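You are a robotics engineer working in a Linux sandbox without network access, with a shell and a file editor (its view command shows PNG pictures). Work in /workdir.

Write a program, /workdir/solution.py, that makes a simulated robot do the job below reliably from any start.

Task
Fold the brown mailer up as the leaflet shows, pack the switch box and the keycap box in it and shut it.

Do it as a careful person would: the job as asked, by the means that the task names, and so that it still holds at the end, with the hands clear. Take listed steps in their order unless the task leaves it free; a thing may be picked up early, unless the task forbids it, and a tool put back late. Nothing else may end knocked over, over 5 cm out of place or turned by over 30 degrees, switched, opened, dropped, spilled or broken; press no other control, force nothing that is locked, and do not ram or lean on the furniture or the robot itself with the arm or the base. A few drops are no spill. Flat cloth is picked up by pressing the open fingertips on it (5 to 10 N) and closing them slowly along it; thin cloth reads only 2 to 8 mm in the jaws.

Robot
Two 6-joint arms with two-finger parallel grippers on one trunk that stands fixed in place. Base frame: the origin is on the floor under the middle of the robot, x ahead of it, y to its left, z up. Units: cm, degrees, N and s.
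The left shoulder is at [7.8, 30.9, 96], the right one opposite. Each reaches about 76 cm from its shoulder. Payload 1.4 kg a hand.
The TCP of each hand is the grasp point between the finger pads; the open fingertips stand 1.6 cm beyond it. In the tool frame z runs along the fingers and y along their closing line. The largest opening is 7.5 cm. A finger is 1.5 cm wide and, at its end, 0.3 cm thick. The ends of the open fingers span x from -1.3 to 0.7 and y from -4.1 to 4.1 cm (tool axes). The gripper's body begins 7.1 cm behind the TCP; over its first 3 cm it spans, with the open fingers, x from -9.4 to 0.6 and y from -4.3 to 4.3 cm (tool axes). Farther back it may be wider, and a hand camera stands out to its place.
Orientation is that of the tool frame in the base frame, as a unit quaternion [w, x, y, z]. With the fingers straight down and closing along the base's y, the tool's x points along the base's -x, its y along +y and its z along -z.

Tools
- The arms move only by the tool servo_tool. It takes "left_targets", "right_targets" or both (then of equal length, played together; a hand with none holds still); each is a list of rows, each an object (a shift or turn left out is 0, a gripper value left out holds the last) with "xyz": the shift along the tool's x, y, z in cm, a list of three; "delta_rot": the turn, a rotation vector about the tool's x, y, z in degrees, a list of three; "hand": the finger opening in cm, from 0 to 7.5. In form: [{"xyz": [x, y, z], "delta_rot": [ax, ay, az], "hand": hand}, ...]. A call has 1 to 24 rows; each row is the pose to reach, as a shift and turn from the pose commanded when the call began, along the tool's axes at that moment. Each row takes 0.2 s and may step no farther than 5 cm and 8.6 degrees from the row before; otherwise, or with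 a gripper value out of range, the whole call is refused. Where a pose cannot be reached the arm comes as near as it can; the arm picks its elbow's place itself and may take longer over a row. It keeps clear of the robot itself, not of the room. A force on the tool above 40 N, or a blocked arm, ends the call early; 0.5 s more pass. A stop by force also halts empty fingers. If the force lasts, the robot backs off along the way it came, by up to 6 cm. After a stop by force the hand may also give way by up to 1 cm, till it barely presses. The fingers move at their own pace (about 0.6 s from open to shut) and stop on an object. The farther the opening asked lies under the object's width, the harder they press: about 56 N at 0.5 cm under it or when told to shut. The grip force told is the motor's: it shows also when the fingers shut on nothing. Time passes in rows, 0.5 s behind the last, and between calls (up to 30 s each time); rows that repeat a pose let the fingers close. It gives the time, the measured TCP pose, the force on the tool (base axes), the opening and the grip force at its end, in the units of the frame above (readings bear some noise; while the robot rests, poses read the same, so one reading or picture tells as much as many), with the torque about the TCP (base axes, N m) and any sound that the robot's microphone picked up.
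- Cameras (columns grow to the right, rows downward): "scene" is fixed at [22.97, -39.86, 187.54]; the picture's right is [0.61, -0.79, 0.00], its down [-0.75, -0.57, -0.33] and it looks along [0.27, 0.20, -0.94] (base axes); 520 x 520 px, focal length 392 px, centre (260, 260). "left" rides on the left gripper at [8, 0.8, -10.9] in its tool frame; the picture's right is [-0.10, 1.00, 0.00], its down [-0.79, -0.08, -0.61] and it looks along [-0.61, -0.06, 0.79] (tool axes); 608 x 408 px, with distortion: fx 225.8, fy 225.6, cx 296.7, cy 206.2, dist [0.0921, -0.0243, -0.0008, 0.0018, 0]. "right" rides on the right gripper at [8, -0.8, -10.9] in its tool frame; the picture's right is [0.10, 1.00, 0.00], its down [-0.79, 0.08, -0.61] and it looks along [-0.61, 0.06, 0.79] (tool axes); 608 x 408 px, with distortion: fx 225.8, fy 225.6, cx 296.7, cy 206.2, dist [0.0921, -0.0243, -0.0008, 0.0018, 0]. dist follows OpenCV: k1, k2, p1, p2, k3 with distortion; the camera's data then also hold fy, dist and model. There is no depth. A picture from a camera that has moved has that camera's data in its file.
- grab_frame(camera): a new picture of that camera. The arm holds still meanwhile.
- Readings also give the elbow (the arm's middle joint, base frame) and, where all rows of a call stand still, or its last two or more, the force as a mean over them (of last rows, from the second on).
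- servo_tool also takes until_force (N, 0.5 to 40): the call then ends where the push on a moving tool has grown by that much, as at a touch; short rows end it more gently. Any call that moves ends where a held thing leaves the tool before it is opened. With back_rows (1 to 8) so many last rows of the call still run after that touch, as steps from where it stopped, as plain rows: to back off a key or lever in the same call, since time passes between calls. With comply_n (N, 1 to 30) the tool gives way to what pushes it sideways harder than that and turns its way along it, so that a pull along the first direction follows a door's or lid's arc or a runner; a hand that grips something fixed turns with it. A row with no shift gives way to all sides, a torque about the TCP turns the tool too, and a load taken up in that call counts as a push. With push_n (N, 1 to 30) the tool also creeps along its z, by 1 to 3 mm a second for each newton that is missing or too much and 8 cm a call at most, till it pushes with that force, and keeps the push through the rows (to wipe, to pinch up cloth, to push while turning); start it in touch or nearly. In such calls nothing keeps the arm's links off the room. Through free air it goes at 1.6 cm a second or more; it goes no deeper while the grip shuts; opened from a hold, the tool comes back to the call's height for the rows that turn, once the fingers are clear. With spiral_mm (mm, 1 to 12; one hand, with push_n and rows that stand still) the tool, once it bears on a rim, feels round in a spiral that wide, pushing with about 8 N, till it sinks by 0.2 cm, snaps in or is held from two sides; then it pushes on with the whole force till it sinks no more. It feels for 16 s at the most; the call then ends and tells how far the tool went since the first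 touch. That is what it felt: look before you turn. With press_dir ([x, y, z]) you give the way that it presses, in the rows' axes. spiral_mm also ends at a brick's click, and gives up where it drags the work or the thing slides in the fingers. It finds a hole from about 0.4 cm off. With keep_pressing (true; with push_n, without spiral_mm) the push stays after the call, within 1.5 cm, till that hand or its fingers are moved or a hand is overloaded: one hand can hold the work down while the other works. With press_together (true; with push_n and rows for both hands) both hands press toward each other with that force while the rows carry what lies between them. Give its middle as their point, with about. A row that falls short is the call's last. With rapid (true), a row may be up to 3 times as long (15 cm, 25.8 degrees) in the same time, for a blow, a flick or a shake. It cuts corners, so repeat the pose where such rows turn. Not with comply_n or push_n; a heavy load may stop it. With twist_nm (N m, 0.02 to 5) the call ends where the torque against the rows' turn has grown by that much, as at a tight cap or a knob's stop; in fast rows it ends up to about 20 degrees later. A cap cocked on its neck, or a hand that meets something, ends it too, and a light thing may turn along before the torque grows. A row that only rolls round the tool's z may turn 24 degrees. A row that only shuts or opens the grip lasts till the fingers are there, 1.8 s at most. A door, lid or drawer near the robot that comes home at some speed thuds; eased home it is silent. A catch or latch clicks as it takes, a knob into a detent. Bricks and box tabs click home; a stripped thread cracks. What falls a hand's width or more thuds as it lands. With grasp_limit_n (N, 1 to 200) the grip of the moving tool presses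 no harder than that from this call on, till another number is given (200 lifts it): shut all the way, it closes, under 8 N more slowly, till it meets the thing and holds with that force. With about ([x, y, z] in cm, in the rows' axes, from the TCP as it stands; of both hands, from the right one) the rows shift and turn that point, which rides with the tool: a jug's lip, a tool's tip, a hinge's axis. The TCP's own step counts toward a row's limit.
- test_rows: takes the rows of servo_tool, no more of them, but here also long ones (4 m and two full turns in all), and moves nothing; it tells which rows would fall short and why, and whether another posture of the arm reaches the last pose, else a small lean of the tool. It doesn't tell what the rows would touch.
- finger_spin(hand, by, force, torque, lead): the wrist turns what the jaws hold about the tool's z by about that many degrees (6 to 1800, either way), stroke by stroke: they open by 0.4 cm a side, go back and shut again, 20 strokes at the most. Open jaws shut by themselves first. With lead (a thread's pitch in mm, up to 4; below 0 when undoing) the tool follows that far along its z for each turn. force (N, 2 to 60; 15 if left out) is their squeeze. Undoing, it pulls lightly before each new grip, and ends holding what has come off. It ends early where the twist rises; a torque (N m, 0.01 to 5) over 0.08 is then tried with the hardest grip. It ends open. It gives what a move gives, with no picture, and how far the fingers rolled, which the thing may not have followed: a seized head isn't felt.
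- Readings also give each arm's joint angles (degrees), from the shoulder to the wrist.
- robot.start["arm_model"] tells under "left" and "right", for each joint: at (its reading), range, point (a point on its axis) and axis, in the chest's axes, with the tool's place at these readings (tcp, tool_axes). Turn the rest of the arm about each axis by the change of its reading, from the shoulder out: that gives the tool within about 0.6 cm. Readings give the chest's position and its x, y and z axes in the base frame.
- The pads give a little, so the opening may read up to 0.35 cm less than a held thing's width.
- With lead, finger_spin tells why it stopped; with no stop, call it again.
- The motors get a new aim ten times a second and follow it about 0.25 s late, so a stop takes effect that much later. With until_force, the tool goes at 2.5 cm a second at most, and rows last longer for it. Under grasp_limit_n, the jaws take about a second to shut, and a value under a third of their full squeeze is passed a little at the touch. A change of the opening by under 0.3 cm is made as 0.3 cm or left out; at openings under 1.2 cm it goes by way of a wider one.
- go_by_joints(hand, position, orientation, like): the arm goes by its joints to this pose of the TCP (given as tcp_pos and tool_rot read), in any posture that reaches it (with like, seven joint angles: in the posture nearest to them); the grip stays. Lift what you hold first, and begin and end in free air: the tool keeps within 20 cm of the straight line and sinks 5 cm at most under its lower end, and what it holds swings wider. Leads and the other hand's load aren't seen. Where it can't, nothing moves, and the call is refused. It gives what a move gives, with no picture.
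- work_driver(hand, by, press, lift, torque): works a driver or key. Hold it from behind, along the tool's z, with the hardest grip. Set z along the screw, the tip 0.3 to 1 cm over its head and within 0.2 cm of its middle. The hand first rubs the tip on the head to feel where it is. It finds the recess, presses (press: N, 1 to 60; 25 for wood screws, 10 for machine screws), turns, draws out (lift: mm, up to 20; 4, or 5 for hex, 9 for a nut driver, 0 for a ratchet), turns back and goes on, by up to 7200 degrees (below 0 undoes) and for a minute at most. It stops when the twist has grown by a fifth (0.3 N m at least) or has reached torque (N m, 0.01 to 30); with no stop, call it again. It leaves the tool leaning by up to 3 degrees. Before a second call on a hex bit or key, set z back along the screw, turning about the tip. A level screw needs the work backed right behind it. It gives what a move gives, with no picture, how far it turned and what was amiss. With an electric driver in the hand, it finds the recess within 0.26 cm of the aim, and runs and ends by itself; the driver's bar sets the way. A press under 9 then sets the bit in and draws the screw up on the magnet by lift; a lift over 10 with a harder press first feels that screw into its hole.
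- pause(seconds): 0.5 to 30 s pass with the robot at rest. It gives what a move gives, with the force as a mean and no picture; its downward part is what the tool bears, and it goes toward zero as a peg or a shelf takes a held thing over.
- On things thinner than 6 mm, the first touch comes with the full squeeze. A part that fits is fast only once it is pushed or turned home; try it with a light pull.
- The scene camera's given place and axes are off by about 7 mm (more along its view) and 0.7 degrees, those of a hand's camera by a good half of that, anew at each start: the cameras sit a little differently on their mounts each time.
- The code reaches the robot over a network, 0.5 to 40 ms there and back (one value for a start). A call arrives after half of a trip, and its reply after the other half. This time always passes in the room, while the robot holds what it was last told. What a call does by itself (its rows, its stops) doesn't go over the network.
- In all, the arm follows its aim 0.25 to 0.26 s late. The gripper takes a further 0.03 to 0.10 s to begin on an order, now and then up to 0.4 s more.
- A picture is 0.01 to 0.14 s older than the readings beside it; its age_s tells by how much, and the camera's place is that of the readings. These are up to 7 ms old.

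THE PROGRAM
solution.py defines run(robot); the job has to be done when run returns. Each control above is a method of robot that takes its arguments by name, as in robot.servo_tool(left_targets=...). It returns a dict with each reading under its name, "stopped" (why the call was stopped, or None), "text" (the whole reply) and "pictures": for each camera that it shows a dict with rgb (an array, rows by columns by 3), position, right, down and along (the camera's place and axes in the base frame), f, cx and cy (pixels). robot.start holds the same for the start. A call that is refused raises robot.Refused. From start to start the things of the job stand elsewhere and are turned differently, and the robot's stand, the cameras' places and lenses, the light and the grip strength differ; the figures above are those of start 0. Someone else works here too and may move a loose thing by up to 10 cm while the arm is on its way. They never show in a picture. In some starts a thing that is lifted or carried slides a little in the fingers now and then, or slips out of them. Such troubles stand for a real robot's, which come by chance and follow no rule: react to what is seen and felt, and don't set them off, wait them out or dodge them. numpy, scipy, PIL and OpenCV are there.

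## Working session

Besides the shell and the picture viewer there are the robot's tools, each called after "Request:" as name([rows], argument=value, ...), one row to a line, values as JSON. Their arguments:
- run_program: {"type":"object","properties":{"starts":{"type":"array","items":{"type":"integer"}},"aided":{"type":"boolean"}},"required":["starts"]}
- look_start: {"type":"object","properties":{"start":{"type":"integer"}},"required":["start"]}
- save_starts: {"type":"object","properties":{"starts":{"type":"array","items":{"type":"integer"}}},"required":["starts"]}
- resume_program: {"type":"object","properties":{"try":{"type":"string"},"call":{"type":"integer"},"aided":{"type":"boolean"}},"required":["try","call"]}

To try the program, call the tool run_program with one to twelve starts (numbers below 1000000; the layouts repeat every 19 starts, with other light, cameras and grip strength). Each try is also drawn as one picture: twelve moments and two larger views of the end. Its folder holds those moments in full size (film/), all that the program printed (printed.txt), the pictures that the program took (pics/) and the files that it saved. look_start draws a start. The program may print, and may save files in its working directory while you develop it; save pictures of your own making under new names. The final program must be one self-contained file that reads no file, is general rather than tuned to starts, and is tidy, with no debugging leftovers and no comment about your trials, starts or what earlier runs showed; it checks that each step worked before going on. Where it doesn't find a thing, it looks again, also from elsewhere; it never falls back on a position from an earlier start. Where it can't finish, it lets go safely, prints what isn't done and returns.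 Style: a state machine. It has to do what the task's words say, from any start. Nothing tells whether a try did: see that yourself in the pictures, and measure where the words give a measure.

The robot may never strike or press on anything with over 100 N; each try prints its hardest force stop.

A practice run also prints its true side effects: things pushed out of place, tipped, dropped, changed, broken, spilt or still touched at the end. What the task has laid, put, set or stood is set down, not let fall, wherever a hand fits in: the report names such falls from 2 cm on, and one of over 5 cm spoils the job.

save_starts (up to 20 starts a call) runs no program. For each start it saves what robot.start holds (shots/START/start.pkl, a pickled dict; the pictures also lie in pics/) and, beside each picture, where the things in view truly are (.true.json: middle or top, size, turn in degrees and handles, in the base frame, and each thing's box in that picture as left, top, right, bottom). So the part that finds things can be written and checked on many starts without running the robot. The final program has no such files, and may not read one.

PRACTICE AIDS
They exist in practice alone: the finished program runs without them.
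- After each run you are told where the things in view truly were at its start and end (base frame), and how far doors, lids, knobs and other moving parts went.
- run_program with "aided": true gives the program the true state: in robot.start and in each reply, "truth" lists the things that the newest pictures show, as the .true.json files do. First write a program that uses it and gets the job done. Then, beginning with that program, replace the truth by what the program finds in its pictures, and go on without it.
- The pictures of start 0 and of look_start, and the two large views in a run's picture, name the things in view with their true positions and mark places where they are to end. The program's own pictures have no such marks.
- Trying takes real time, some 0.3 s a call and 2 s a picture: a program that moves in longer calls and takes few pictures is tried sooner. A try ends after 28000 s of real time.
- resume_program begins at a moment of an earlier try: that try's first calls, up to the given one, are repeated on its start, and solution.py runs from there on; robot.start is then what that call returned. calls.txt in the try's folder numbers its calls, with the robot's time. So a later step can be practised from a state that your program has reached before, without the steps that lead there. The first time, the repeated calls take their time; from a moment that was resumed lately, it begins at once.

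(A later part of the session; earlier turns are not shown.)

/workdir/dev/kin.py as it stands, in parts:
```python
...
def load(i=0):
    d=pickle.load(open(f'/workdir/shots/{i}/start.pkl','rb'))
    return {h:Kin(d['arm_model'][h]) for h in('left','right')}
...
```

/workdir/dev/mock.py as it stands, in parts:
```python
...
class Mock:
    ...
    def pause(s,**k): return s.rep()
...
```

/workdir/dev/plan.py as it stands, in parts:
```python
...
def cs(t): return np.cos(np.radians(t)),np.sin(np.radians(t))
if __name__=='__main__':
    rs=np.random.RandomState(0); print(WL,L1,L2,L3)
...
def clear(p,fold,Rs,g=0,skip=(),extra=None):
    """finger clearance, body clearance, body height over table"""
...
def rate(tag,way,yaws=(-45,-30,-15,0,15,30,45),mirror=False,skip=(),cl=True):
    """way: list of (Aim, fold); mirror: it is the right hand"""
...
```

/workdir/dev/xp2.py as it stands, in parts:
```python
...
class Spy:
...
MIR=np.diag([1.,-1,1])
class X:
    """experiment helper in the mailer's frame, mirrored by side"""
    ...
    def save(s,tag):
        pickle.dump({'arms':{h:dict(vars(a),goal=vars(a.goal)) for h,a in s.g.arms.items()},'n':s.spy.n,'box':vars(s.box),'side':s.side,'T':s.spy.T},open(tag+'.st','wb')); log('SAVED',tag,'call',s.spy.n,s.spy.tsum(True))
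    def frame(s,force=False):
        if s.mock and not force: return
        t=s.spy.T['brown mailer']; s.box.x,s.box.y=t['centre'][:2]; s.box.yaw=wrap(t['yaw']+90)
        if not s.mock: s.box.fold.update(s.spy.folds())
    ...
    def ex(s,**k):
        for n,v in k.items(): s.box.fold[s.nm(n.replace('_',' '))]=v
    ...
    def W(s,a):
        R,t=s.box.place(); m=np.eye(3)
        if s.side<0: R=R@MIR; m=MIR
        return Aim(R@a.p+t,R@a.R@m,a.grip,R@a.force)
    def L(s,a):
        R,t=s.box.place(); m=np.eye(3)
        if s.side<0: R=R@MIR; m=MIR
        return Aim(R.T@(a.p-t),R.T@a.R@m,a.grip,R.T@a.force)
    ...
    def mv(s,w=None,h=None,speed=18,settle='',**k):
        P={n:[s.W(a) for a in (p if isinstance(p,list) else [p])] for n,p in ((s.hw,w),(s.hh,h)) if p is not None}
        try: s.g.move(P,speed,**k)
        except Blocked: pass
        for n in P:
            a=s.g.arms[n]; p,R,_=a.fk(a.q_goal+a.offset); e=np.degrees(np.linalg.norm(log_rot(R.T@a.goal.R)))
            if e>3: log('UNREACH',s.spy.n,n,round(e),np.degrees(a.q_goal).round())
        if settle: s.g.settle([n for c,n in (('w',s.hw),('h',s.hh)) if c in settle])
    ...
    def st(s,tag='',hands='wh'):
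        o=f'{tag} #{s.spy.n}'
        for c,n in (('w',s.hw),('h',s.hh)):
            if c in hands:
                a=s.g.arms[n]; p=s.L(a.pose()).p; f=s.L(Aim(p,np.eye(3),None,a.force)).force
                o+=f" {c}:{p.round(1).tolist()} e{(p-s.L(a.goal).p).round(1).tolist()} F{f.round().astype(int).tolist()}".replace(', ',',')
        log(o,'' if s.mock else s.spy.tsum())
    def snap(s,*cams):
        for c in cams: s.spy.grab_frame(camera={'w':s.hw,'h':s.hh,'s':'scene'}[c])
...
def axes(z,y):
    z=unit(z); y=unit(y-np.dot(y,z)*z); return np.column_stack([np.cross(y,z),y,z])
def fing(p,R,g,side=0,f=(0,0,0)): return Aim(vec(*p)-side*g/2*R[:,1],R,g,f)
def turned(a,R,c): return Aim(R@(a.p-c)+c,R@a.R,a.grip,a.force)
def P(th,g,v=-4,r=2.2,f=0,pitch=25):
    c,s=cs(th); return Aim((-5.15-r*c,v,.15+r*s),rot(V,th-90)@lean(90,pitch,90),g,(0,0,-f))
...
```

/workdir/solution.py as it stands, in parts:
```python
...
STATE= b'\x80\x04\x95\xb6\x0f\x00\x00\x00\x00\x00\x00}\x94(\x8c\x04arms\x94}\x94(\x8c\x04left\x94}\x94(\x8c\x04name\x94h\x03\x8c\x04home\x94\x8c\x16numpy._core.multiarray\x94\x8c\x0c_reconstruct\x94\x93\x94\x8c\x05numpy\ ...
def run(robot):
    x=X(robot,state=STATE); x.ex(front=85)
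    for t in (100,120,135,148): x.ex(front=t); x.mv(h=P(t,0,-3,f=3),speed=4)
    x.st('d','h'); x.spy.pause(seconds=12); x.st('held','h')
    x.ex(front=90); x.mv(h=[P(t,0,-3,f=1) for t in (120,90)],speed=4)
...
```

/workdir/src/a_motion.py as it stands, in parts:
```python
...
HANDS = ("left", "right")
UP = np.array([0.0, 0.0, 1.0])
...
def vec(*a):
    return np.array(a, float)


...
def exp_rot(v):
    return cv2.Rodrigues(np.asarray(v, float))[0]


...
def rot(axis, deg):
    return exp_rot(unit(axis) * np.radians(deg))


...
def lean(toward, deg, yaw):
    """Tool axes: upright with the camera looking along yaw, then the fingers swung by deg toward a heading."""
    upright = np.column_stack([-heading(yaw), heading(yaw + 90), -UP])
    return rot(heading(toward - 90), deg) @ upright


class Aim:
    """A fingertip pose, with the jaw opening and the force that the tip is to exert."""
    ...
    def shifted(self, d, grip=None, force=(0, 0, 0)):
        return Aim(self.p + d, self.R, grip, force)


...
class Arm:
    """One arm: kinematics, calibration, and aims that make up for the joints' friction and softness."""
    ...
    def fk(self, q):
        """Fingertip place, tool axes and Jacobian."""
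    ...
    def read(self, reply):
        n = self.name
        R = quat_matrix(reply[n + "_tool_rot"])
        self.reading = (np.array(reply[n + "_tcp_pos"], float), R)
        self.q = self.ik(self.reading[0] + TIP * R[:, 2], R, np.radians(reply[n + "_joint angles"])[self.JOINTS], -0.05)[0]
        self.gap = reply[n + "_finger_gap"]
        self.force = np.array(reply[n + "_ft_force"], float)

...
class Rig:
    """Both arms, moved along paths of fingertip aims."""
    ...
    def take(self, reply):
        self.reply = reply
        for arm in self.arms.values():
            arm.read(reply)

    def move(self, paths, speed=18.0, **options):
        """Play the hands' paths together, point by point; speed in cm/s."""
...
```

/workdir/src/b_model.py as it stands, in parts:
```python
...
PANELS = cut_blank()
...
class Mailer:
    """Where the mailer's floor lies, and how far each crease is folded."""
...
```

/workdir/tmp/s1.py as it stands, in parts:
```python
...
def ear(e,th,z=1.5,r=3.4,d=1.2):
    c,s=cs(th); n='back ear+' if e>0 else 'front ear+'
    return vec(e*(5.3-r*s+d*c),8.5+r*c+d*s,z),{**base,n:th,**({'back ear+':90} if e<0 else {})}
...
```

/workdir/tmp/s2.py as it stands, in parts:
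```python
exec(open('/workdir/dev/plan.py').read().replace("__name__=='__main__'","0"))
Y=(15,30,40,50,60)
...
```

```bash
cd /workdir && cat > tmp/s3.py <<'E'
exec(open('/workdir/dev/plan.py').read().replace("__name__=='__main__'","0"))
Y=(-15,0,15,30)
base={'front':85,'back':85}
def RL(lat,pitch): return rot(U,-lat)@lean(0,pitch,0)
def ear(e,th,lat,pitch,z=2.5,r=3.4,d=.75):
    c,s=cs(th); n='back ear+' if e>0 else 'front ear+'
    return Aim(vec(e*(5.3-r*s+d*c),8.5+r*c+d*s,z),RL(lat,pitch),0),{**base,n:th,**({'back ear+':90} if e<0 else {})}
TH=(0,30,60,90,120,150)
def go(e,lats,pits,**k):
    w=[ear(e,t,l,p,**k) for t,l,p in zip(TH,lats,pits)]; n='back ear+' if e>0 else 'front ear+'
    rate(f'{e} {lats} {pits}',w,Y,skip=(n,))
    print('    ear',np.array([clear(a.p,f,a.R[None],0,[m for m in PANELS if m!=n])[0,0] for a,f in w]).round(1))
go(1,(48,48,48,42,30,20),(0,5,15,25,40,48))
go(1,(48,48,48,48,35,15),(0,5,10,25,42,50),z=3)
go(-1,(20,20,25,30,30,30),(40,35,30,28,22,15))
go(-1,(10,10,20,25,30,30),(42,40,35,30,25,18),z=3)
E
python3 tmp/s3.py
```

```text
1 (48, 48, 48, 42, 30, 20) (0, 5, 15, 25, 40, 48) -15:-50@0 0:13@4 15:7@4 30:-1@3
    f [3.  3.  2.4 0.6 1.4 2. ] b [2.  2.  1.7 0.5 2.  1.5] t [4. 4. 4. 5. 4. 2.]
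    ear [-0.2  0.   0.   0.2  0.3  0.3]
1 (48, 48, 48, 48, 35, 15) (0, 5, 10, 25, 42, 50) -15:-50@0 0:10@4 15:4@4 30:-4@3
    f [2.9 2.9 2.1 1.4 1.8 2. ] b [2.  2.  1.5 1.5 2.1 1.9] t [5. 5. 5. 4. 4. 2.]
    ear [-0.2 -0.2 -0.2  0.1  0.3  0.3]
-1 (20, 20, 25, 30, 30, 30) (40, 35, 30, 28, 22, 15) -15:4@0 0:-5@0 15:-5@0 30:3@3
    f [2.9 2.8 2.5 1.7 1.3 0.9] b [3.8 3.8 3.8 3.4 2.1 1.6] t [4. 5. 6. 6. 7. 7.]
    ear [0.  0.  0.1 0.2 0.  0. ]
-1 (10, 10, 20, 25, 30, 30) (42, 40, 35, 30, 25, 18) -15:3@0 0:-1@0 15:3@0 30:7@3
    f [2.9 2.7 2.1 1.6 1.2 0.6] b [3.8 3.8 3.8 3.8 2.7 2.3] t [5. 5. 6. 7. 7. 7.]
    ear [ 0.   0.   0.1  0.2  0.  -0.2]
```

```bash
cd /workdir && cat >> dev/xp2.py <<'E'
def RL(lat,pitch): return rot(U,-lat)@lean(0,pitch,0)
def carry(x,pose,aim,who='h',n=None):
    b=x.box; a=vec(b.x,b.y,b.yaw); d=vec(*pose)-a; n=n or int(1+abs(d[2])/12); W=[]
    for k in range(1,n+1): b.x,b.y,b.yaw=a+d*k/n; W.append(x.W(aim))
    x.mv(**{who:[x.L(w) for w in W]},speed=8,settle=who)
def tilt(a,ph): return turned(a,rot(U,ph),vec(0,-21,0))
def Wg(b,g=4,out=0):
    n=rot(V,-min(b,90))@UP; ln=np.interp(b,[0,20,90],[52,52,40]); d=vec(0,-cs(ln)[1],-cs(ln)[0])
    return fing(vec(5.15,12.65+out,.15)+rot(V,-b)@vec(11.9,0,-.15)+2*d,axes(d,-n),g,1)
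E
cat > dev/f1.py <<'E'
def run(robot):
    x=X(robot,state=STATE); x.ex(front=85)
    for t in (100,120,135,146): x.ex(front=t); x.mv(h=P(t,0,-3,f=3),speed=4)
    x.st('d','h'); x.spy.pause(seconds=12); x.st('held','h')
    x.ex(front=90); x.mv(h=[P(t,0,-3,f=1) for t in (120,90)],speed=4)
    carry(x,(45,-2,15),P(88,0,-3)); x.st('turned','h'); x.save('a')
    x.mv(h=tilt(P(88,0,-3),10),speed=5); x.st('tilted','h')
    x.mv(w=Wg(12,out=4).shifted(6*UP,4)); x.mv(w=Wg(12,out=4),settle='w'); x.snap('w'); x.mv(w=Wg(12),speed=4); x.st('under'); x.snap('w')
    x.mv(h=P(88,0,-3),w=Wg(8),speed=4); x.st('lowered')
    x.mv(h=[P(88,3,-3)]*3+[P(88,3,-3).shifted(8*UP)]); x.st('let go'); x.frame()
    RH=lean(0,15,0); H=vec(0,-1,.45)
    x.mv(h=[Aim(H+10*UP,RH,7),Aim(H+2.5*UP,RH,7)],settle='h'); x.mv(h=[Aim(H,RH),Aim(H,RH,None,(0,0,-12))],speed=2); x.st('holding'); x.save('b')
    for b in (15,25,40,55,40,28):
        x.ex(back=b); x.mv(w=Wg(b),speed=5); x.st(f'b{b}','w')
    RH=lean(0,10,0); H2=vec(0,-16.5,.45); RH2=lean(90,25,90)
    x.mv(h=[Aim(H+UP,RH),Aim(H+9*UP,RH)]); x.frame(); x.mv(h=[Aim(H2+9*UP,RH2),Aim(H2+2*UP,RH2)],settle='h'); x.mv(h=[Aim(H2,RH2),Aim(H2,RH2,None,(0,0,-12))],speed=2); x.st('holding'); x.save('c')
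    def Wp(b):
        a=Wg(min(b,90)); 
        if b<=90: return a
        d=a.R[:,2]; return fing(vec(5.15,12.65,.15)+rot(V,-b)@vec(11.9,0,-.15)+2*d,a.R,4,1)
    for b in (50,70,90,110,125,140):
        x.ex(back=b); x.mv(w=Wp(b),speed=5); x.st(f'b{b}','w')
    x.snap('w','s')
E
dev/mk f1 runs/024_start18/u.st
```

```text
CLOSE 65 {rf:F: 0.4}|CLOSE 66 {rf:F: 0.4}|CLOSE 67 {rf:F: 0.4}|CLOSE 68 {r:table: 0.8, rf:F: 0.4}|d #68|held #69|CLOSE 70 {rf:F: 0.4}|CLOSE 71 {rf:F: 0.4}|CLOSE 72 {rf:F: 0.5}|CLOSE 73 {rf:F: 0.5}|CLOSE 74 {rf:F: 0.5}|turned #74|SAVED a call 74 |CLOSE 75 {rf:F: 0.5}|tilted #75|under #82|CLOSE 84 {rf:F: 0.5}|lowered #84|let go #85|holding #90|SAVED b call 90 |b15 #91|b25 #92|b40 #93|CLOSE 94 {lf:w+: 0.8}|b55 #94|b40 #95|b28 #96|holding #102|SAVED c call 102 |CLOSE 103 {lf:w+: 0.4}|b50 #103|CLOSE 104 {lf:w+: 0.6}|b70 #104|CLOSE 105 {lf:w+: 0.6}|b90 #105|b110 #106|b125 #107|b140 #108|
```

Request:
resume_program(try="024_start18", call=64, aided=true)

```text
start 18: the program ran to its end; ended at 487 s after 46 calls; force stops 0; side effects: mailer right inner is still touched; picture: runs/025_start18/film.png
truly, at the start (base frame, cm): brown mailer middle [46.7, -5.1, 74.1], turned -65.0 degrees; switch box middle [43.2, 23.0, 74.8], turned 169.0 degrees; brown mailer inside top [47.1, -4.9, 74.3], turned -65.0 degrees; keycap box middle [44.4, -28.8, 74.8], turned -149.0 degrees; screen spray middle [44.0, 45.6, 79.5], turned -90.0 degrees; air blower middle [43.5, 52.3, 79.8], turned -90.0 degrees; red lens brush middle [43.0, 58.8, 78.8], turned -90.0 degrees; putty pot middle [52.5, 48.3, 76.9], turned -90.0 degrees; folded teal t-shirt middle [56.4, -52.6, 76.9], turned -89.0 degrees; lens fluid bottle middle [53.0, 55.3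, 77.4], turned -90.0 degrees; folded black t-shirt middle [58.1, -52.1, 74.9], turned -91.0 degrees; cleaning caddy middle [53.3, 52.8, 75.2], turned -90.0 degrees; brown mailer left inner wall middle [39.2, 11.3, 74.1], turned to -0.0 degrees (shut 90.0, open 0.0); brown mailer left wall top middle [40.5, 8.5, 74.1], turned to -0.0 degrees (shut 90.0, open 0.0); brown mailer right front ear middle [44.1, -18.2, 74.1], turned to -0.0 degrees (shut 90.0, open 0.0)
truly, at the end (base frame, cm): brown mailer middle [43.8, -2.9, 74.2], turned -75.0 degrees; switch box middle [38.6, 25.1, 74.8], turned 152.0 degrees; brown mailer inside top [44.2, -2.8, 74.3], turned -75.0 degrees; keycap box middle [43.8, -29.1, 74.8], turned -144.0 degrees; brown mailer right wall top middle [47.5, -17.4, 74.1], turned to -0.3 degrees (shut 90.0, open 0.0); brown mailer right inner wall middle [48.3, -20.5, 74.1], turned to 0.4 degrees (shut 90.0, open 0.0); brown mailer right outer wall middle [46.7, -14.3, 74.2], turned to -0.0 degrees (shut 90.0, open 0.0); brown mailer left front ear middle [35.8, 6.1, 76.9], turned to -1.1 degrees (shut 90.0, open 0.0); brown mailer left wall top middle [40.0, 11.6, 74.2], turned to 0.0 degrees (shut 90.0, open 0.0); brown mailer left outer wall middle [40.8, 8.5, 74.2], turned to 0.0 degrees (shut 90.0, open 0.0); brown mailer right back ear middle [54.1, -11.3, 74.2], turned to 1.3 degrees (shut 90.0, open 0.0); brown mailer left inner wall middle [39.2, 14.6, 74.2], turned to -0.0 degrees (shut 90.0, open 0.0); brown mailer right front ear middle [41.2, -14.7, 76.9], turned to -1.1 degrees (shut 90.0, open 0.0); brown mailer left back ear middle [48.7, 9.5, 74.2], turned to 0.3 degrees (shut 90.0, open 0.0); brown mailer front wall middle [38.5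, -4.3, 77.0], turned to 84.5 degrees (shut 90.0, open 0.0); brown mailer right lid wing middle [61.7, -8.4, 74.2], turned to 1.3 degrees (shut 90.0, open 0.0)
truly, parts that move: brown mailer left inner wall turns from 90 (shut) to 0 (open) degrees: -0 at the start, -0 to -0 on the way, -0 at the end; brown mailer left wall top turns from 90 (shut) to 0 (open) degrees: -0 at the start, -0 to 0.1 on the way, 0 at the end; brown mailer right front ear turns from 90 (shut) to 0 (open) degrees: -0 at the start, -11.5 to -0 on the way, -1.1 at the end; brown mailer front wall turns from 90 (shut) to 0 (open) degrees: 71.4 at the start, 71.4 to 142 on the way, 84.5 at the end; brown mailer right outer wall turns from 90 (shut) to 0 (open) degrees: 1.2 at the start, -0 to 2.6 on the way, -0 at the end; brown mailer left front ear turns from 90 (shut) to 0 (open) degrees: 0 at the start, -11.5 to 0 on the way, -1.1 at the end; brown mailer back wall turns from 90 (shut) to 0 (open) degrees: 0.8 at the start, -0.1 to 2.8 on the way, -0 at the end; brown mailer right inner wall turns from 90 (shut) to 0 (open) degrees: 0 at the start, 0 to 1.1 on the way, 0.4 at the end
```

```bash
cd /workdir && dev/see 4 2
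```

```text
d #68 h:[-2.6,-2.5,1.9] e[0.7,0.5,0.5] F[-2,-4,8] 
held #69 h:[-2.6,-2.5,1.9] e[0.7,0.5,0.5] F[-2,-4,8] 
turned #74 h:[-4.8,-2.9,2.5] e[0.4,0.1,0.2] F[4,2,4] 
SAVED a call 74 M45.3,-1.2,0.1 15 F=87
tilted #75 h:[-6.1,-4.2,4.7] e[-0.9,-0.6,-0.7] F[5,1,-2] 
under #82 w:[17.5,9.6,3.7] e[1.2,-0.2,1.0] F[-10,3,2] h:[-6.1,-4.4,4.7] e[-0.9,-0.7,-0.7] F[3,1,-2] 
lowered #84 w:[18.0,9.5,3.0] e[1.4,-0.3,1.0] F[-11,3,2] h:[-6.2,-3.5,2.6] e[-0.9,-0.5,0.2] F[-1,-3,3] 
let go #85 w:[18.0,9.5,3.0] e[1.4,-0.3,1.0] F[-6,3,2] h:[-6.1,-3.4,9.9] e[-0.9,-0.4,-0.5] F[-3,0,-2] 
holding #90 w:[18.0,9.5,3.0] e[1.4,-0.4,1.0] F[-6,1,1] h:[-0.6,-1.1,0.0] e[-0.6,-0.1,-0.4] F[1,-1,14] 
SAVED b call 90 M43.9,-2.8,0.1 14 F=85
b15 #91 w:[16.8,9.7,3.6] e[0.7,-0.3,0.2] F[-1,1,-1] 
b25 #92 w:[15.7,9.9,5.7] e[0.7,-0.1,0.5] F[9,-2,-2] 
b40 #93 w:[13.6,10.9,7.8] e[0.7,0.7,0.4] F[9,-2,-1] 
b55 #94 w:[10.9,11.8,9.5] e[0.6,1.2,0.4] F[6,-1,-1] 
b40 #95 w:[13.4,10.8,7.9] e[0.5,0.6,0.5] F[-8,2,1] 
b28 #96 w:[15.2,10.2,6.4] e[0.6,0.2,0.7] F[-11,2,1] 
holding #102 w:[15.3,10.2,6.4] e[0.7,0.2,0.8] F[-6,2,1] h:[-0.4,-16.7,-0.0] e[-0.4,-0.2,-0.5] F[2,0,14] 
SAVED c call 102 M43.8,-2.9,0.2 15 F=84
b50 #103 w:[11.7,11.5,9.0] e[0.4,1.0,0.4] F[8,-2,-1] 
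b70 #104 w:[7.9,12.5,10.4] e[0.5,1.5,0.2] F[6,-2,-1] 
b90 #105 w:[4.0,13.0,10.5] e[0.7,1.6,-0.0] F[5,-2,0] 
b110 #106 w:[0.2,13.2,9.6] e[1.0,1.8,-0.3] F[5,-1,-1] 
b125 #107 w:[-2.2,13.0,8.0] e[1.3,1.6,-0.4] F[4,-1,-1] 
b140 #108 w:[-4.2,12.7,6.2] e[1.6,1.3,-0.2] F[2,0,1] 
```

View /workdir/tmp/a.png

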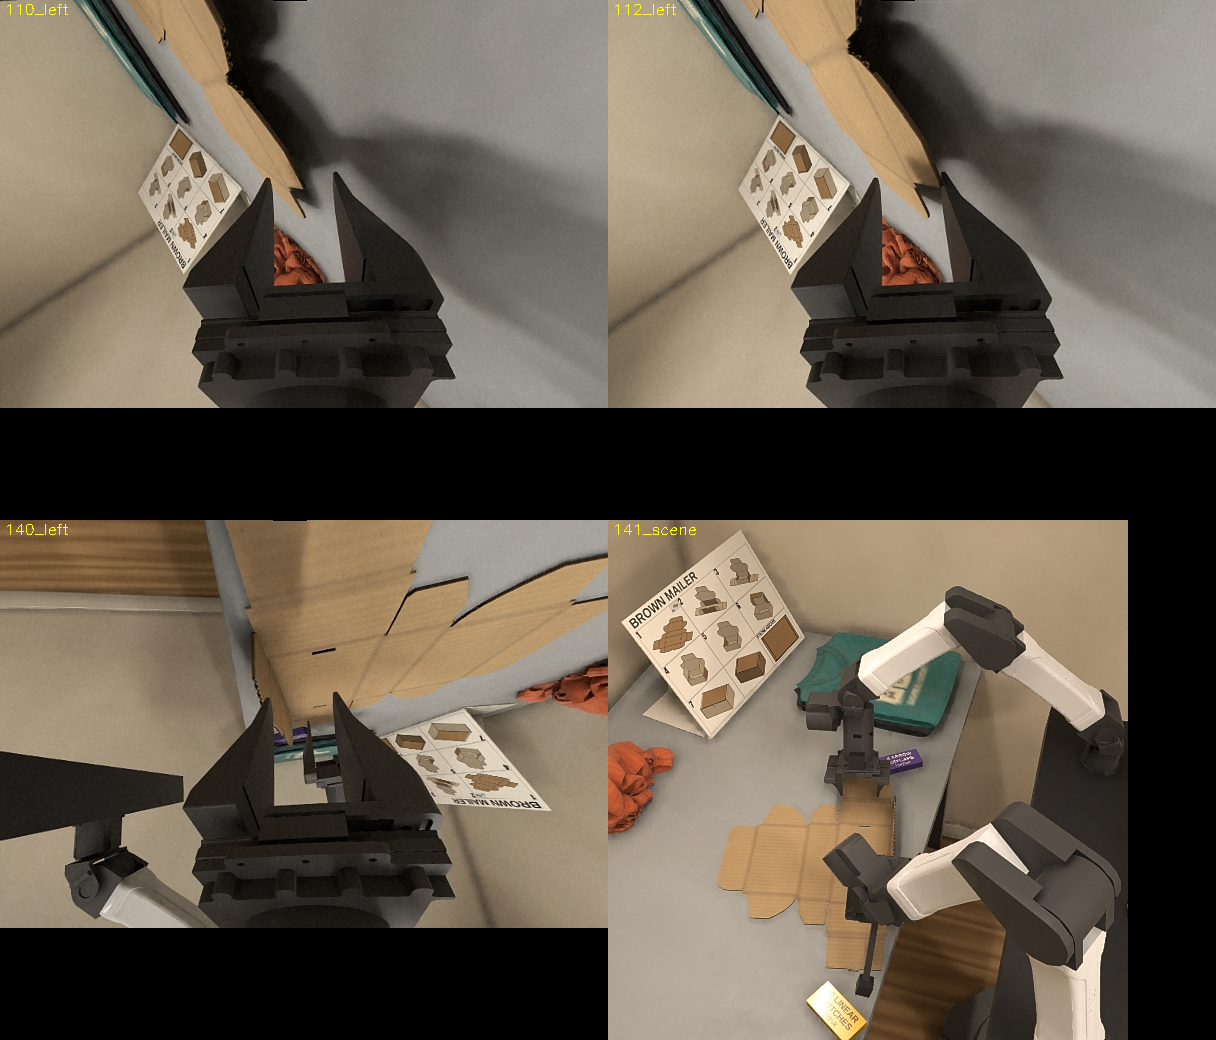

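```bash
cd /workdir && cat > dev/g1.py <<'E'
def run(robot):
    g=Rig(robot); rs=np.random.RandomState(1); D=[]; g.robot=Spy(robot)
    Arm.PLAY=Arm.PLAY*0
    def go(P,speed):
        try: g.move(P,speed)
        except Blocked: pass
        D.append({h:(a.q_goal.copy(),a.q.copy(),a.force.copy(),g.reply[h+'_torque'],g.reply['time_s']) for h,a in g.arms.items()})
    def mir(a,h): return a if h=='left' else Aim(MIR@a.p,MIR@a.R@MIR)
    for p,R in (((40,22,88),lean(0,10,0)),((58,18,86),lean(-80,45,10)),((44,20,85),lean(0,40,0)),((48,20,90),lean(-90,25,-90))):
        for k in range(26):
            s=[2.5,2.5,2.5,1,.3][k%5]
            if s>2: a=Aim(vec(*p)+rs.uniform(-s,s,3),exp_rot(rs.uniform(-.08,.08,3))@R)
            else: a=Aim(a.p+rs.uniform(-s,s,3),a.R)
            go({h:mir(a,h) for h in HANDS},18 if k%2==0 else 4)
            if k%13==12:
                g.take(robot.pause(seconds=3)); D.append({h:(a_.q_goal.copy(),a_.q.copy(),a_.force.copy(),g.reply[h+'_torque'],-1) for h,a_ in g.arms.items()})
    pickle.dump(D,open('D.pkl','wb'))
JOB=type('J',(),{'box':Mailer(200,0,0)})
E
dev/mk g1
```

```text
CLOSE 29 {l:ik: -4.6, r:ik: -4.6}|CLOSE 42 {l:ik: -5.6, r:ik: -5.6}|CLOSE 48 {l:ik: -8.1, r:ik: -8.1}|
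```

Request:
run_program(starts=[18,6,14])

```text
start 18: the program ran to its end; ended at 146 s after 112 calls; force stops 0; side effects: none; picture: runs/026_start18/film.png
truly, at the start (base frame, cm): brown mailer middle [46.7, -5.1, 74.1], turned -65.0 degrees; switch box middle [43.2, 23.0, 74.8], turned 169.0 degrees; brown mailer inside top [47.1, -4.9, 74.3], turned -65.0 degrees; keycap box middle [44.4, -28.8, 74.8], turned -149.0 degrees; screen spray middle [44.0, 45.6, 79.5], turned -90.0 degrees; air blower middle [43.5, 52.3, 79.8], turned -90.0 degrees; red lens brush middle [43.0, 58.8, 78.8], turned -90.0 degrees; putty pot middle [52.5, 48.3, 76.9], turned -90.0 degrees; folded teal t-shirt middle [56.4, -52.6, 76.9], turned -89.0 degrees; lens fluid bottle middle [53.0, 55.3, 77.4], turned -90.0 degrees; folded black t-shirt middle [58.1, -52.1, 74.9], turned -91.0 degrees; cleaning caddy middle [53.3, 52.8, 75.2], turned -90.0 degrees; brown mailer left inner wall middle [39.2, 11.3, 74.1], turned to -0.0 degrees (shut 90.0, open 0.0); brown mailer left wall top middle [40.5, 8.5, 74.1], turned to -0.0 degrees (shut 90.0, open 0.0); brown mailer right front ear middle [44.1, -18.2, 74.1], turned to -0.0 degrees (shut 90.0, open 0.0)
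truly, at the end (base frame, cm): brown mailer middle [46.7, -5.1, 74.1], turned -65.0 degrees; switch box middle [43.2, 23.0, 74.8], turned 169.0 degrees; brown mailer inside top [47.1, -4.9, 74.3], turned -65.0 degrees; keycap box middle [44.4, -28.8, 74.8], turned -149.0 degrees; brown mailer right wall top middle [53.0, -18.7, 74.1], turned to -0.0 degrees (shut 90.0, open 0.0); brown mailer right outer wall middle [51.7, -15.8, 74.1], turned to -0.0 degrees (shut 90.0, open 0.0); brown mailer right inner wall middle [54.3, -21.6, 74.1], turned to -0.0 degrees (shut 90.0, open 0.0); brown mailer right front ear middle [44.1, -18.2, 74.1], turned to -0.0 degrees (shut 90.0, open 0.0); brown mailer left back ear middle [49.4, 7.9, 74.1], turned to 0.0 degrees (shut 90.0, open 0.0); brown mailer left lid wing middle [57.1, 10.5, 74.1], turned to 0.0 degrees (shut 90.0, open 0.0); brown mailer right back ear middle [58.4, -11.6, 74.1], turned to 0.0 degrees (shut 90.0, open 0.0); brown mailer left inner wall middle [39.2, 11.3, 74.1], turned to -0.0 degrees (shut 90.0, open 0.0); brown mailer left wall top middle [40.5, 8.5, 74.1], turned to -0.0 degrees (shut 90.0, open 0.0); brown mailer front wall middle [39.5, -8.5, 74.1], turned to 0.0 degrees (shut 90.0, open 0.0); brown mailer left outer wall middle [41.8, 5.6, 74.1], turned to -0.0 degrees (shut 90.0, open 0.0); brown mailer back wall middle [54.1, -1.7, 74.1], turned to -0.0 degrees (shut 90.0, open 0.0)
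truly, parts that move: brown mailer left inner wall turns from 90 (shut) to 0 (open) degrees: -0 at the start, -0 to -0 on the way, -0 at the end; brown mailer left wall top turns from 90 (shut) to 0 (open) degrees: -0 at the start, -0 to -0 on the way, -0 at the end; brown mailer right front ear turns from 90 (shut) to 0 (open) degrees: -0 at the start, -0 to -0 on the way, -0 at the end; brown mailer front wall turns from 90 (shut) to 0 (open) degrees: 0 at the start, 0 to 0 on the way, 0 at the end; brown mailer right outer wall turns from 90 (shut) to 0 (open) degrees: -0 at the start, -0 to -0 on the way, -0 at the end; brown mailer right wall top turns from 90 (shut) to 0 (open) degrees: -0 at the start, -0 to -0 on the way, -0 at the end; brown mailer right inner wall turns from 90 (shut) to 0 (open) degrees: -0 at the start, -0 to -0 on the way, -0 at the end; brown mailer left outer wall turns from 90 (shut) to 0 (open) degrees: -0 at the start, -0 to -0 on the way, -0 at the end

start 6: the program ran to its end; ended at 148 s after 112 calls; force stops 0; side effects: none; picture: runs/026_start6/film.png
truly, at the start (base frame, cm): brown mailer middle [44.2, 7.6, 74.1], turned -142.0 degrees; switch box middle [38.7, 27.8, 74.8], turned 11.0 degrees; brown mailer inside top [44.5, 7.2, 74.3], turned -142.0 degrees; keycap box middle [39.7, -25.6, 74.8], turned -6.0 degrees; screen spray middle [39.0, 50.6, 79.5], turned -90.0 degrees; air blower middle [38.5, 57.3, 79.8], turned -90.0 degrees; red lens brush middle [38.0, 63.8, 78.8], turned -90.0 degrees; brown mailer right inner wall middle [29.8, -3.5, 74.1], turned to -0.0 degrees (shut 90.0, open 0.0); brown mailer right wall top middle [32.3, -1.6, 74.1], turned to -0.0 degrees (shut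 90.0, open 0.0); brown mailer right back ear middle [40.5, -5.3, 74.1], turned to 0.0 degrees (shut 90.0, open 0.0); brown mailer right outer wall middle [34.9, 0.4, 74.1], turned to -0.0 degrees (shut 90.0, open 0.0); putty pot middle [47.5, 53.3, 76.9], turned -90.0 degrees; swab tube middle [47.0, 65.6, 78.5], turned -90.0 degrees; brown mailer right lid wing middle [46.2, -11.1, 74.1], turned to 0.0 degrees (shut 90.0, open 0.0); lens fluid bottle middle [48.0, 60.3, 77.4], turned -90.0 degrees; brown mailer right front ear middle [30.9, 7.3, 74.1], turned to -0.0 degrees (shut 90.0, open 0.0)
truly, at the end (base frame, cm): brown mailer middle [44.2, 7.6, 74.1], turned -142.0 degrees; switch box middle [38.7, 27.8, 74.8], turned 11.0 degrees; brown mailer inside top [44.5, 7.2, 74.3], turned -142.0 degrees; keycap box middle [39.7, -25.6, 74.8], turned -6.0 degrees; brown mailer left front ear middle [47.9, 20.4, 74.1], turned to -0.0 degrees (shut 90.0, open 0.0); brown mailer left outer wall middle [53.6, 14.7, 74.1], turned to -0.0 degrees (shut 90.0, open 0.0); brown mailer left wall top middle [56.1, 16.7, 74.1], turned to -0.0 degrees (shut 90.0, open 0.0); brown mailer right lid wing middle [46.2, -11.1, 74.1], turned to 0.0 degrees (shut 90.0, open 0.0); brown mailer left inner wall middle [58.6, 18.6, 74.1], turned to -0.0 degrees (shut 90.0, open 0.0); brown mailer tuck flap middle [58.5, -11.1, 74.1], turned to -0.0 degrees (shut 90.0, open 0.0); brown mailer front wall middle [39.3, 13.9, 74.1], turned to 0.0 degrees (shut 90.0, open 0.0); brown mailer left back ear middle [57.6, 7.8, 74.1], turned to 0.0 degrees (shut 90.0, open 0.0); brown mailer lid middle [53.9, -5.1, 74.1], turned to -0.0 degrees (shut 90.0, open 0.0); brown mailer right back ear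 middle [40.5, -5.3, 74.1], turned to 0.0 degrees (shut 90.0, open 0.0); brown mailer back wall middle [49.1, 1.2, 74.1], turned to -0.0 degrees (shut 90.0, open 0.0); brown mailer left lid wing middle [61.7, 0.9, 74.1], turned to 0.0 degrees (shut 90.0, open 0.0)
truly, parts that move: brown mailer right inner wall turns from 90 (shut) to 0 (open) degrees: -0 at the start, -0 to -0 on the way, -0 at the end; brown mailer right wall top turns from 90 (shut) to 0 (open) degrees: -0 at the start, -0 to -0 on the way, -0 at the end; brown mailer right back ear turns from 90 (shut) to 0 (open) degrees: 0 at the start, 0 to 0 on the way, 0 at the end; brown mailer right outer wall turns from 90 (shut) to 0 (open) degrees: -0 at the start, -0 to -0 on the way, -0 at the end; brown mailer right lid wing turns from 90 (shut) to 0 (open) degrees: 0 at the start, 0 to 0 on the way, 0 at the end; brown mailer right front ear turns from 90 (shut) to 0 (open) degrees: -0 at the start, -0 to -0 on the way, -0 at the end; brown mailer left front ear turns from 90 (shut) to 0 (open) degrees: -0 at the start, -0 to -0 on the way, -0 at the end; brown mailer front wall turns from 90 (shut) to 0 (open) degrees: 0 at the start, 0 to 0 on the way, 0 at the end

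start 14: the program ran to its end; ended at 148 s after 112 calls; force stops 7, the hardest at 40 N; side effects: none; picture: runs/026_start14/film.png
truly, at the start (base frame, cm): brown mailer middle [36.1, 0.4, 74.1], turned -77.0 degrees; switch box middle [42.2, 24.4, 74.8], turned -14.0 degrees; brown mailer inside top [36.5, 0.5, 74.3], turned -77.0 degrees; keycap box middle [35.9, -25.5, 74.8], turned -23.0 degrees; brown mailer right front ear middle [30.9, -11.9, 74.1], turned to -0.0 degrees (shut 90.0, open 0.0); brown mailer left inner wall middle [31.9, 18.0, 74.1], turned to -0.0 degrees (shut 90.0, open 0.0); brown mailer left wall top middle [32.6, 15.0, 74.1], turned to -0.0 degrees (shut 90.0, open 0.0); brown mailer left outer wall middle [33.4, 11.8, 74.1], turned to -0.0 degrees (shut 90.0, open 0.0); brown mailer right outer wall middle [38.8, -11.0, 74.1], turned to -0.0 degrees (shut 90.0, open 0.0); brown mailer left back ear middle [41.3, 12.7, 74.1], turned to 0.0 degrees (shut 90.0, open 0.0); brown mailer right wall top middle [39.6, -14.2, 74.1], turned to -0.0 degrees (shut 90.0, open 0.0); brown mailer right inner wall middle [40.3, -17.2, 74.1], turned to -0.0 degrees (shut 90.0, open 0.0); brown mailer front wall middle [28.3, -1.5, 74.1], turned to 0.0 degrees (shut 90.0, open 0.0); brown mailer left front ear middle [25.9, 9.0, 74.1], turned to -0.0 degrees (shut 90.0, open 0.0); brown mailer left lid wing middle [49.3, 13.7, 74.1], turned to 0.0 degrees (shut 90.0, open 0.0); brown mailer right back ear middle [46.3, -8.2, 74.1], turned to 0.0 degrees (shut 90.0, open 0.0)
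truly, at the end (base frame, cm): brown mailer middle [36.1, 0.4, 74.1], turned -77.0 degrees; switch box middle [42.2, 24.4, 74.8], turned -14.0 degrees; brown mailer inside top [36.5, 0.5, 74.3], turned -77.0 degrees; keycap box middle [35.9, -25.5, 74.8], turned -23.0 degrees; brown mailer left lid wing middle [49.3, 13.7, 74.1], turned to 0.0 degrees (shut 90.0, open 0.0); brown mailer left back ear middle [41.3, 12.7, 74.1], turned to 0.0 degrees (shut 90.0, open 0.0); brown mailer right inner wall middle [40.3, -17.2, 74.1], turned to -0.0 degrees (shut 90.0, open 0.0); brown mailer right wall top middle [39.6, -14.2, 74.1], turned to -0.0 degrees (shut 90.0, open 0.0); brown mailer right back ear middle [46.3, -8.2, 74.1], turned to 0.0 degrees (shut 90.0, open 0.0); brown mailer lid middle [51.6, 4.1, 74.1], turned to -0.0 degrees (shut 90.0, open 0.0); brown mailer right outer wall middle [38.8, -11.0, 74.1], turned to -0.0 degrees (shut 90.0, open 0.0); brown mailer tuck flap middle [58.9, 5.9, 74.1], turned to -0.0 degrees (shut 90.0, open 0.0); brown mailer right lid wing middle [53.9, -5.4, 74.1], turned to 0.0 degrees (shut 90.0, open 0.0); brown mailer back wall middle [43.9, 2.3, 74.1], turned to -0.0 degrees (shut 90.0, open 0.0); brown mailer left wall top middle [32.6, 15.0, 74.1], turned to -0.0 degrees (shut 90.0, open 0.0); brown mailer left inner wall middle [31.9, 18.0, 74.1], turned to -0.0 degrees (shut 90.0, open 0.0)
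truly, parts that move: brown mailer right front ear turns from 90 (shut) to 0 (open) degrees: -0 at the start, -0 to -0 on the way, -0 at the end; brown mailer left inner wall turns from 90 (shut) to 0 (open) degrees: -0 at the start, -0 to -0 on the way, -0 at the end; brown mailer left wall top turns from 90 (shut) to 0 (open) degrees: -0 at the start, -0 to -0 on the way, -0 at the end; brown mailer left outer wall turns from 90 (shut) to 0 (open) degrees: -0 at the start, -0 to -0 on the way, -0 at the end; brown mailer right outer wall turns from 90 (shut) to 0 (open) degrees: -0 at the start, -0 to -0 on the way, -0 at the end; brown mailer left back ear turns from 90 (shut) to 0 (open) degrees: 0 at the start, 0 to 0 on the way, 0 at the end; brown mailer right wall top turns from 90 (shut) to 0 (open) degrees: -0 at the start, -0 to -0 on the way, -0 at the end; brown mailer right inner wall turns from 90 (shut) to 0 (open) degrees: -0 at the start, -0 to -0 on the way, -0 at the end
```

```bash
cd /workdir && cut -c1-200 runs/026_start14/log.txt | head -4; cat > tmp/f.py <<'E'
import pickle,numpy as np,cv2
np.set_printoptions(suppress=True,linewidth=220,precision=2)
im=np.full((6*130,1500,3),255,'u1')
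for c,(s,h) in enumerate([(s,h) for s in (18,6,14) for h in ('left','right')]):
    D=pickle.load(open(f'runs/026_start{s}/D.pkl','rb'))
    G=np.degrees([d[h][0] for d in D]); Q=np.degrees([d[h][1] for d in D]); E=G-Q; dQ=np.diff(Q,axis=0,prepend=Q[:1])
    if s==14: ok=(np.arange(len(D))//28)!=1
    else: ok=np.ones(len(D),bool)
    o=[]
    for j in range(6):
        for k in range(len(D)):
            if ok[k]: cv2.circle(im,(c*250+125+int(np.clip(dQ[k,j],-6,6)*20),j*130+65-int(E[k,j]*35)),2,[(255,0,0),(0,0,255),(0,160,0),(0,0,0)][k//28],-1)
        cv2.line(im,(c*250,j*130+65),(c*250+245,j*130+65),(200,200,200))
cv2.imwrite('tmp/a.png',im)
E
python3 tmp/f.py
```

```text
  call 29 ['stopped in row 2 (right hand): the force on the tool passed its limit at 40 N (the readings are from after the stop); the commanded pose is now the me']
  call 30 ['stopped in row 4 (right hand): the force on the tool passed its limit at 40 N (the readings are from after the stop); the commanded pose is now the me']
  call 31 ['stopped in row 2 (right hand): the force on the tool passed its limit at 40 N (the readings are from after the stop); the commanded pose is now the me']
  call 36 ['stopped in row 1 (right hand): the force on the tool passed its limit at 40 N (the readings are from after the stop); the commanded pose is now the me']
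```

View /workdir/tmp/a.png

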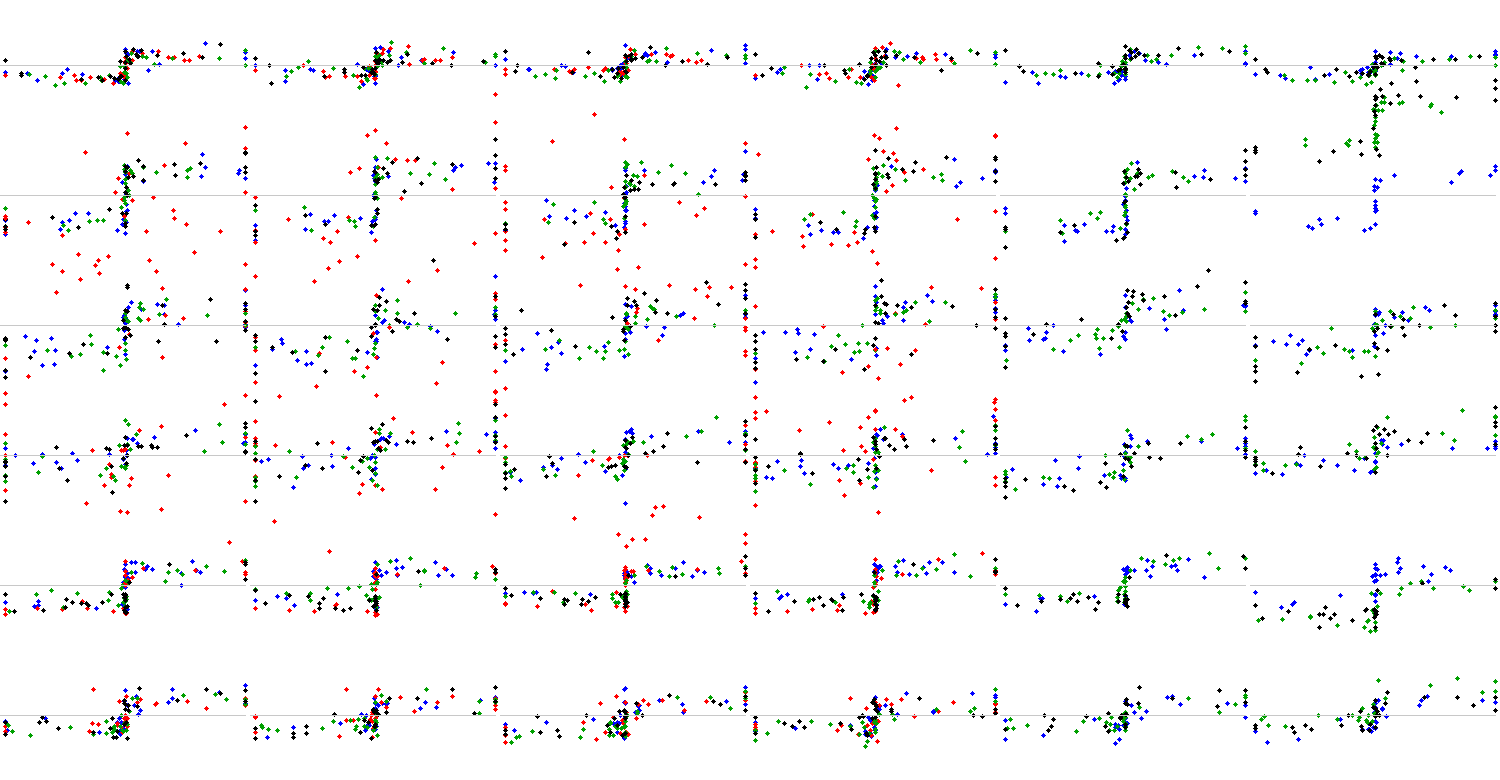

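View /workdir/runs/026_start14/film.png

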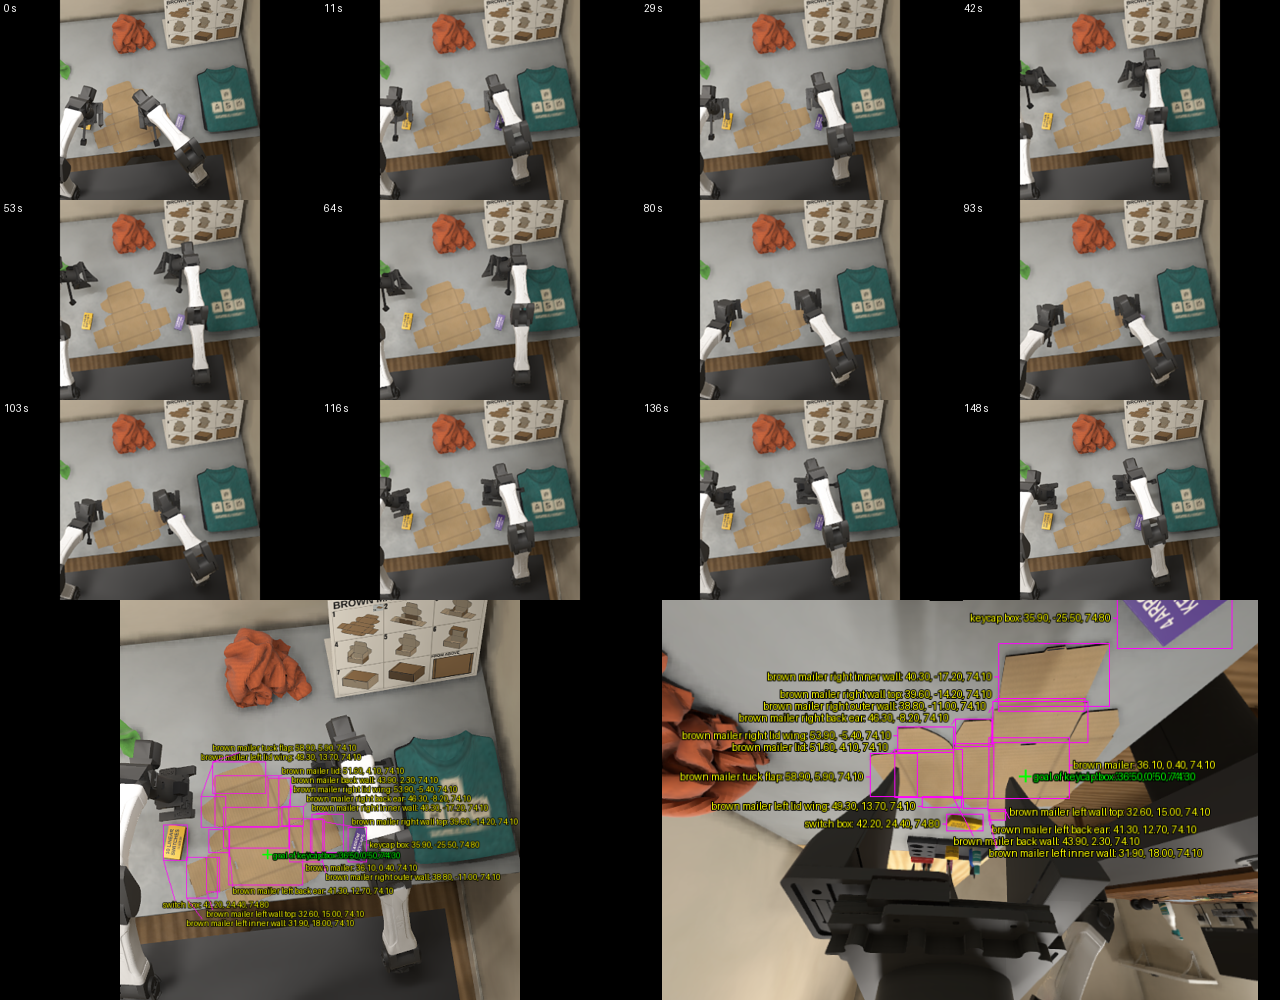

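```bash
cd /workdir && cat > tmp/f.py <<'E'
import pickle,numpy as np,cv2
exec(open('/workdir/src/a_motion.py').read())
np.set_printoptions(suppress=True,linewidth=220,precision=2)
rows=[]
for s in (18,6,14):
  st=pickle.load(open(f'shots/{s}/start.pkl','rb')); D=pickle.load(open(f'runs/026_start{s}/D.pkl','rb'))
  for h in HANDS:
    if (s,h)==(14,'right'): continue
    A=Arm(h,st); G=np.degrees([d[h][0] for d in D]); Q=np.degrees([d[h][1] for d in D]); dQ=np.diff(Q,axis=0,prepend=Q[:1])
    for k,d in enumerate(D):
        p,R,J=A.fk(d[h][1]); c=-13*R[:,2]-3*R[:,0]; T=J[2]+np.cross(J[3:].T,c)[:,2]
        rows.append((G[k]-Q[k],dQ[k],T,Q[k],k%28-(k%28>13),s,h=='left',k//28))
    if s==18 and h=='left':
        print('creep',[dQ[k].round(2).tolist() for k,d in enumerate(D) if d[h][4]<0][:3])
        for k in range(28,42): print(k,Q[k].round(0),dQ[k].round(1),(G-Q)[k])
E,dQ,T,Q,K,S,L,B=map(np.array,zip(*rows))
for j in range(6):
    ok=(np.abs(dQ[:,j])>.25)&(Q[:,2]>40); s=np.sign(dQ[:,j]); X=np.c_[s,s*np.abs(T[:,j])/10,T[:,j]/10,np.ones(len(s)),s*(K%2==0)]
    c=np.linalg.lstsq(X[ok],E[ok,j],rcond=None)[0]; r=E[:,j]-X@c
    print(j,c,'rms',r[ok].std().round(2),'T',T[:,j].min().round(),T[:,j].max().round(),'per arm',np.array([(r*s)[ok&(S==a)&(L==b)].mean() for a,b in ((18,1),(18,0),(6,1),(6,0),(14,1))]))
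    if j==1: R1=r
    if j==2: R2=r
    if j==3: R3=r
ok=(np.abs(dQ[:,1:4])>.25).all(1)&(Q[:,2]>40); print(np.corrcoef([R1[ok],R2[ok],R3[ok]]))
E
python3 tmp/f.py
```

```text
creep [[-0.24, -0.01, 0.33, -0.11, -0.1, -0.11], [0.05, -0.0, -0.03, 0.06, 0.11, -0.07], [-0.02, -0.54, 1.21, -0.7, 0.01, 0.12]]
28 [-4. 71. 33. 65. 45. 14.] [-19.   50.6 -72.7  18.  -44.5  -1.6] [-0.3   1.35 -1.3   0.53 -0.83  0.74]
29 [ 0. 73. 25. 70. 44. 18.] [ 3.7  2.  -8.2  5.  -0.6  3.1] [ 0.26  0.86 -3.13  1.47 -0.76  0.41]
30 [-3. 76. 19. 70. 42. 11.] [-3.3  3.1 -6.3  0.1 -1.9 -7. ] [-0.35 -0.84  3.12 -1.65 -0.68 -0.46]
31 [-3. 76. 22. 70. 42.  9.] [ 0.4 -0.2  2.9 -0.  -0.  -1.4] [ 0.15 -0.13  0.2   0.18 -0.63 -0.28]
32 [-3. 76. 20. 71. 42.  9.] [-0.   0.4 -1.3  0.3  0.   0. ] [ 0.12 -0.17  1.51 -0.66 -0.64 -0.18]
33 [-4. 61. 51. 59. 42. 11.] [ -1.8 -15.4  30.6 -11.6   0.    1.5] [-0.35 -0.92  0.4  -0.33  0.3   0.33]
34 [-1. 61. 41. 66. 48. 11.] [  3.2   0.1 -10.5   7.4   6.1   0.6] [ 0.15  1.8  -2.29  1.74  0.33  0.37]
35 [-4. 73. 29. 67. 41. 10.] [ -2.6  12.3 -11.8   0.7  -7.1  -1.8] [-0.31  1.96 -1.95  0.73 -0.71 -0.47]
36 [-4. 76. 24. 69. 41.  9.] [-0.1  3.  -4.9  1.8  0.1 -0.2] [-0.3   1.5  -1.48  0.86 -0.82 -0.51]
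37 [-4. 79. 19. 71. 41.  9.] [ 0.   2.5 -4.9  1.8  0.   0.1] [-0.35 -0.68  2.95 -1.56 -0.81 -0.11]
38 [-4. 79. 17. 76. 42.  9.] [ 0.4 -0.3 -2.   5.2  0.9 -0.4] [ 0.42 -4.36  4.97 -2.5   0.49 -0.24]
39 [-1. 69. 34. 63. 42. 17.] [  2.5  -9.3  17.4 -13.4  -0.    8.4] [ 0.26 -1.08  0.1  -0.18 -0.02  0.5 ]
40 [-1. 72. 23. 77. 48.  7.] [ -0.    2.4 -11.2  14.1   5.9 -10.7] [ 0.08 -0.43  3.08 -1.34  0.71 -0.22]
41 [-1. 71. 24. 76. 48.  7.] [-0.  -0.5  1.2 -0.7  0.   0.1] [ 0.1   0.11  1.88 -0.64  0.7  -0.34]
0 [ 0.27  0.    0.    0.01 -0.05] rms 0.18 T 0.0 0.0 per arm [ 0.06 -0.03 -0.04 -0.02  0.02]
1 [ 0.13  0.19  0.1   0.27 -0.06] rms 0.28 T -52.0 -30.0 per arm [ 0.05  0.02 -0.12  0.04  0.03]
2 [-0.19  0.3  -0.34 -0.98 -0.02] rms 0.47 T -28.0 -23.0 per arm [ 0.06 -0.02 -0.07  0.04 -0.01]
3 [ 0.43  0.12  0.01  0.03 -0.04] rms 0.36 T -7.0 0.0 per arm [-0.02 -0.02 -0.04 -0.01  0.08]
4 [ 0.44  0.3   0.38  0.04 -0.04] rms 0.17 T -4.0 1.0 per arm [ 0.03 -0.05 -0.06  0.03  0.05]
5 [ 0.39 -0.27 -0.27  0.01 -0.05] rms 0.21 T -0.0 1.0 per arm [ 0.06 -0.01 -0.   -0.03 -0.02]
[[ 1.   -0.79  0.54]
 [-0.79  1.   -0.81]
 [ 0.54 -0.81  1.  ]]
```

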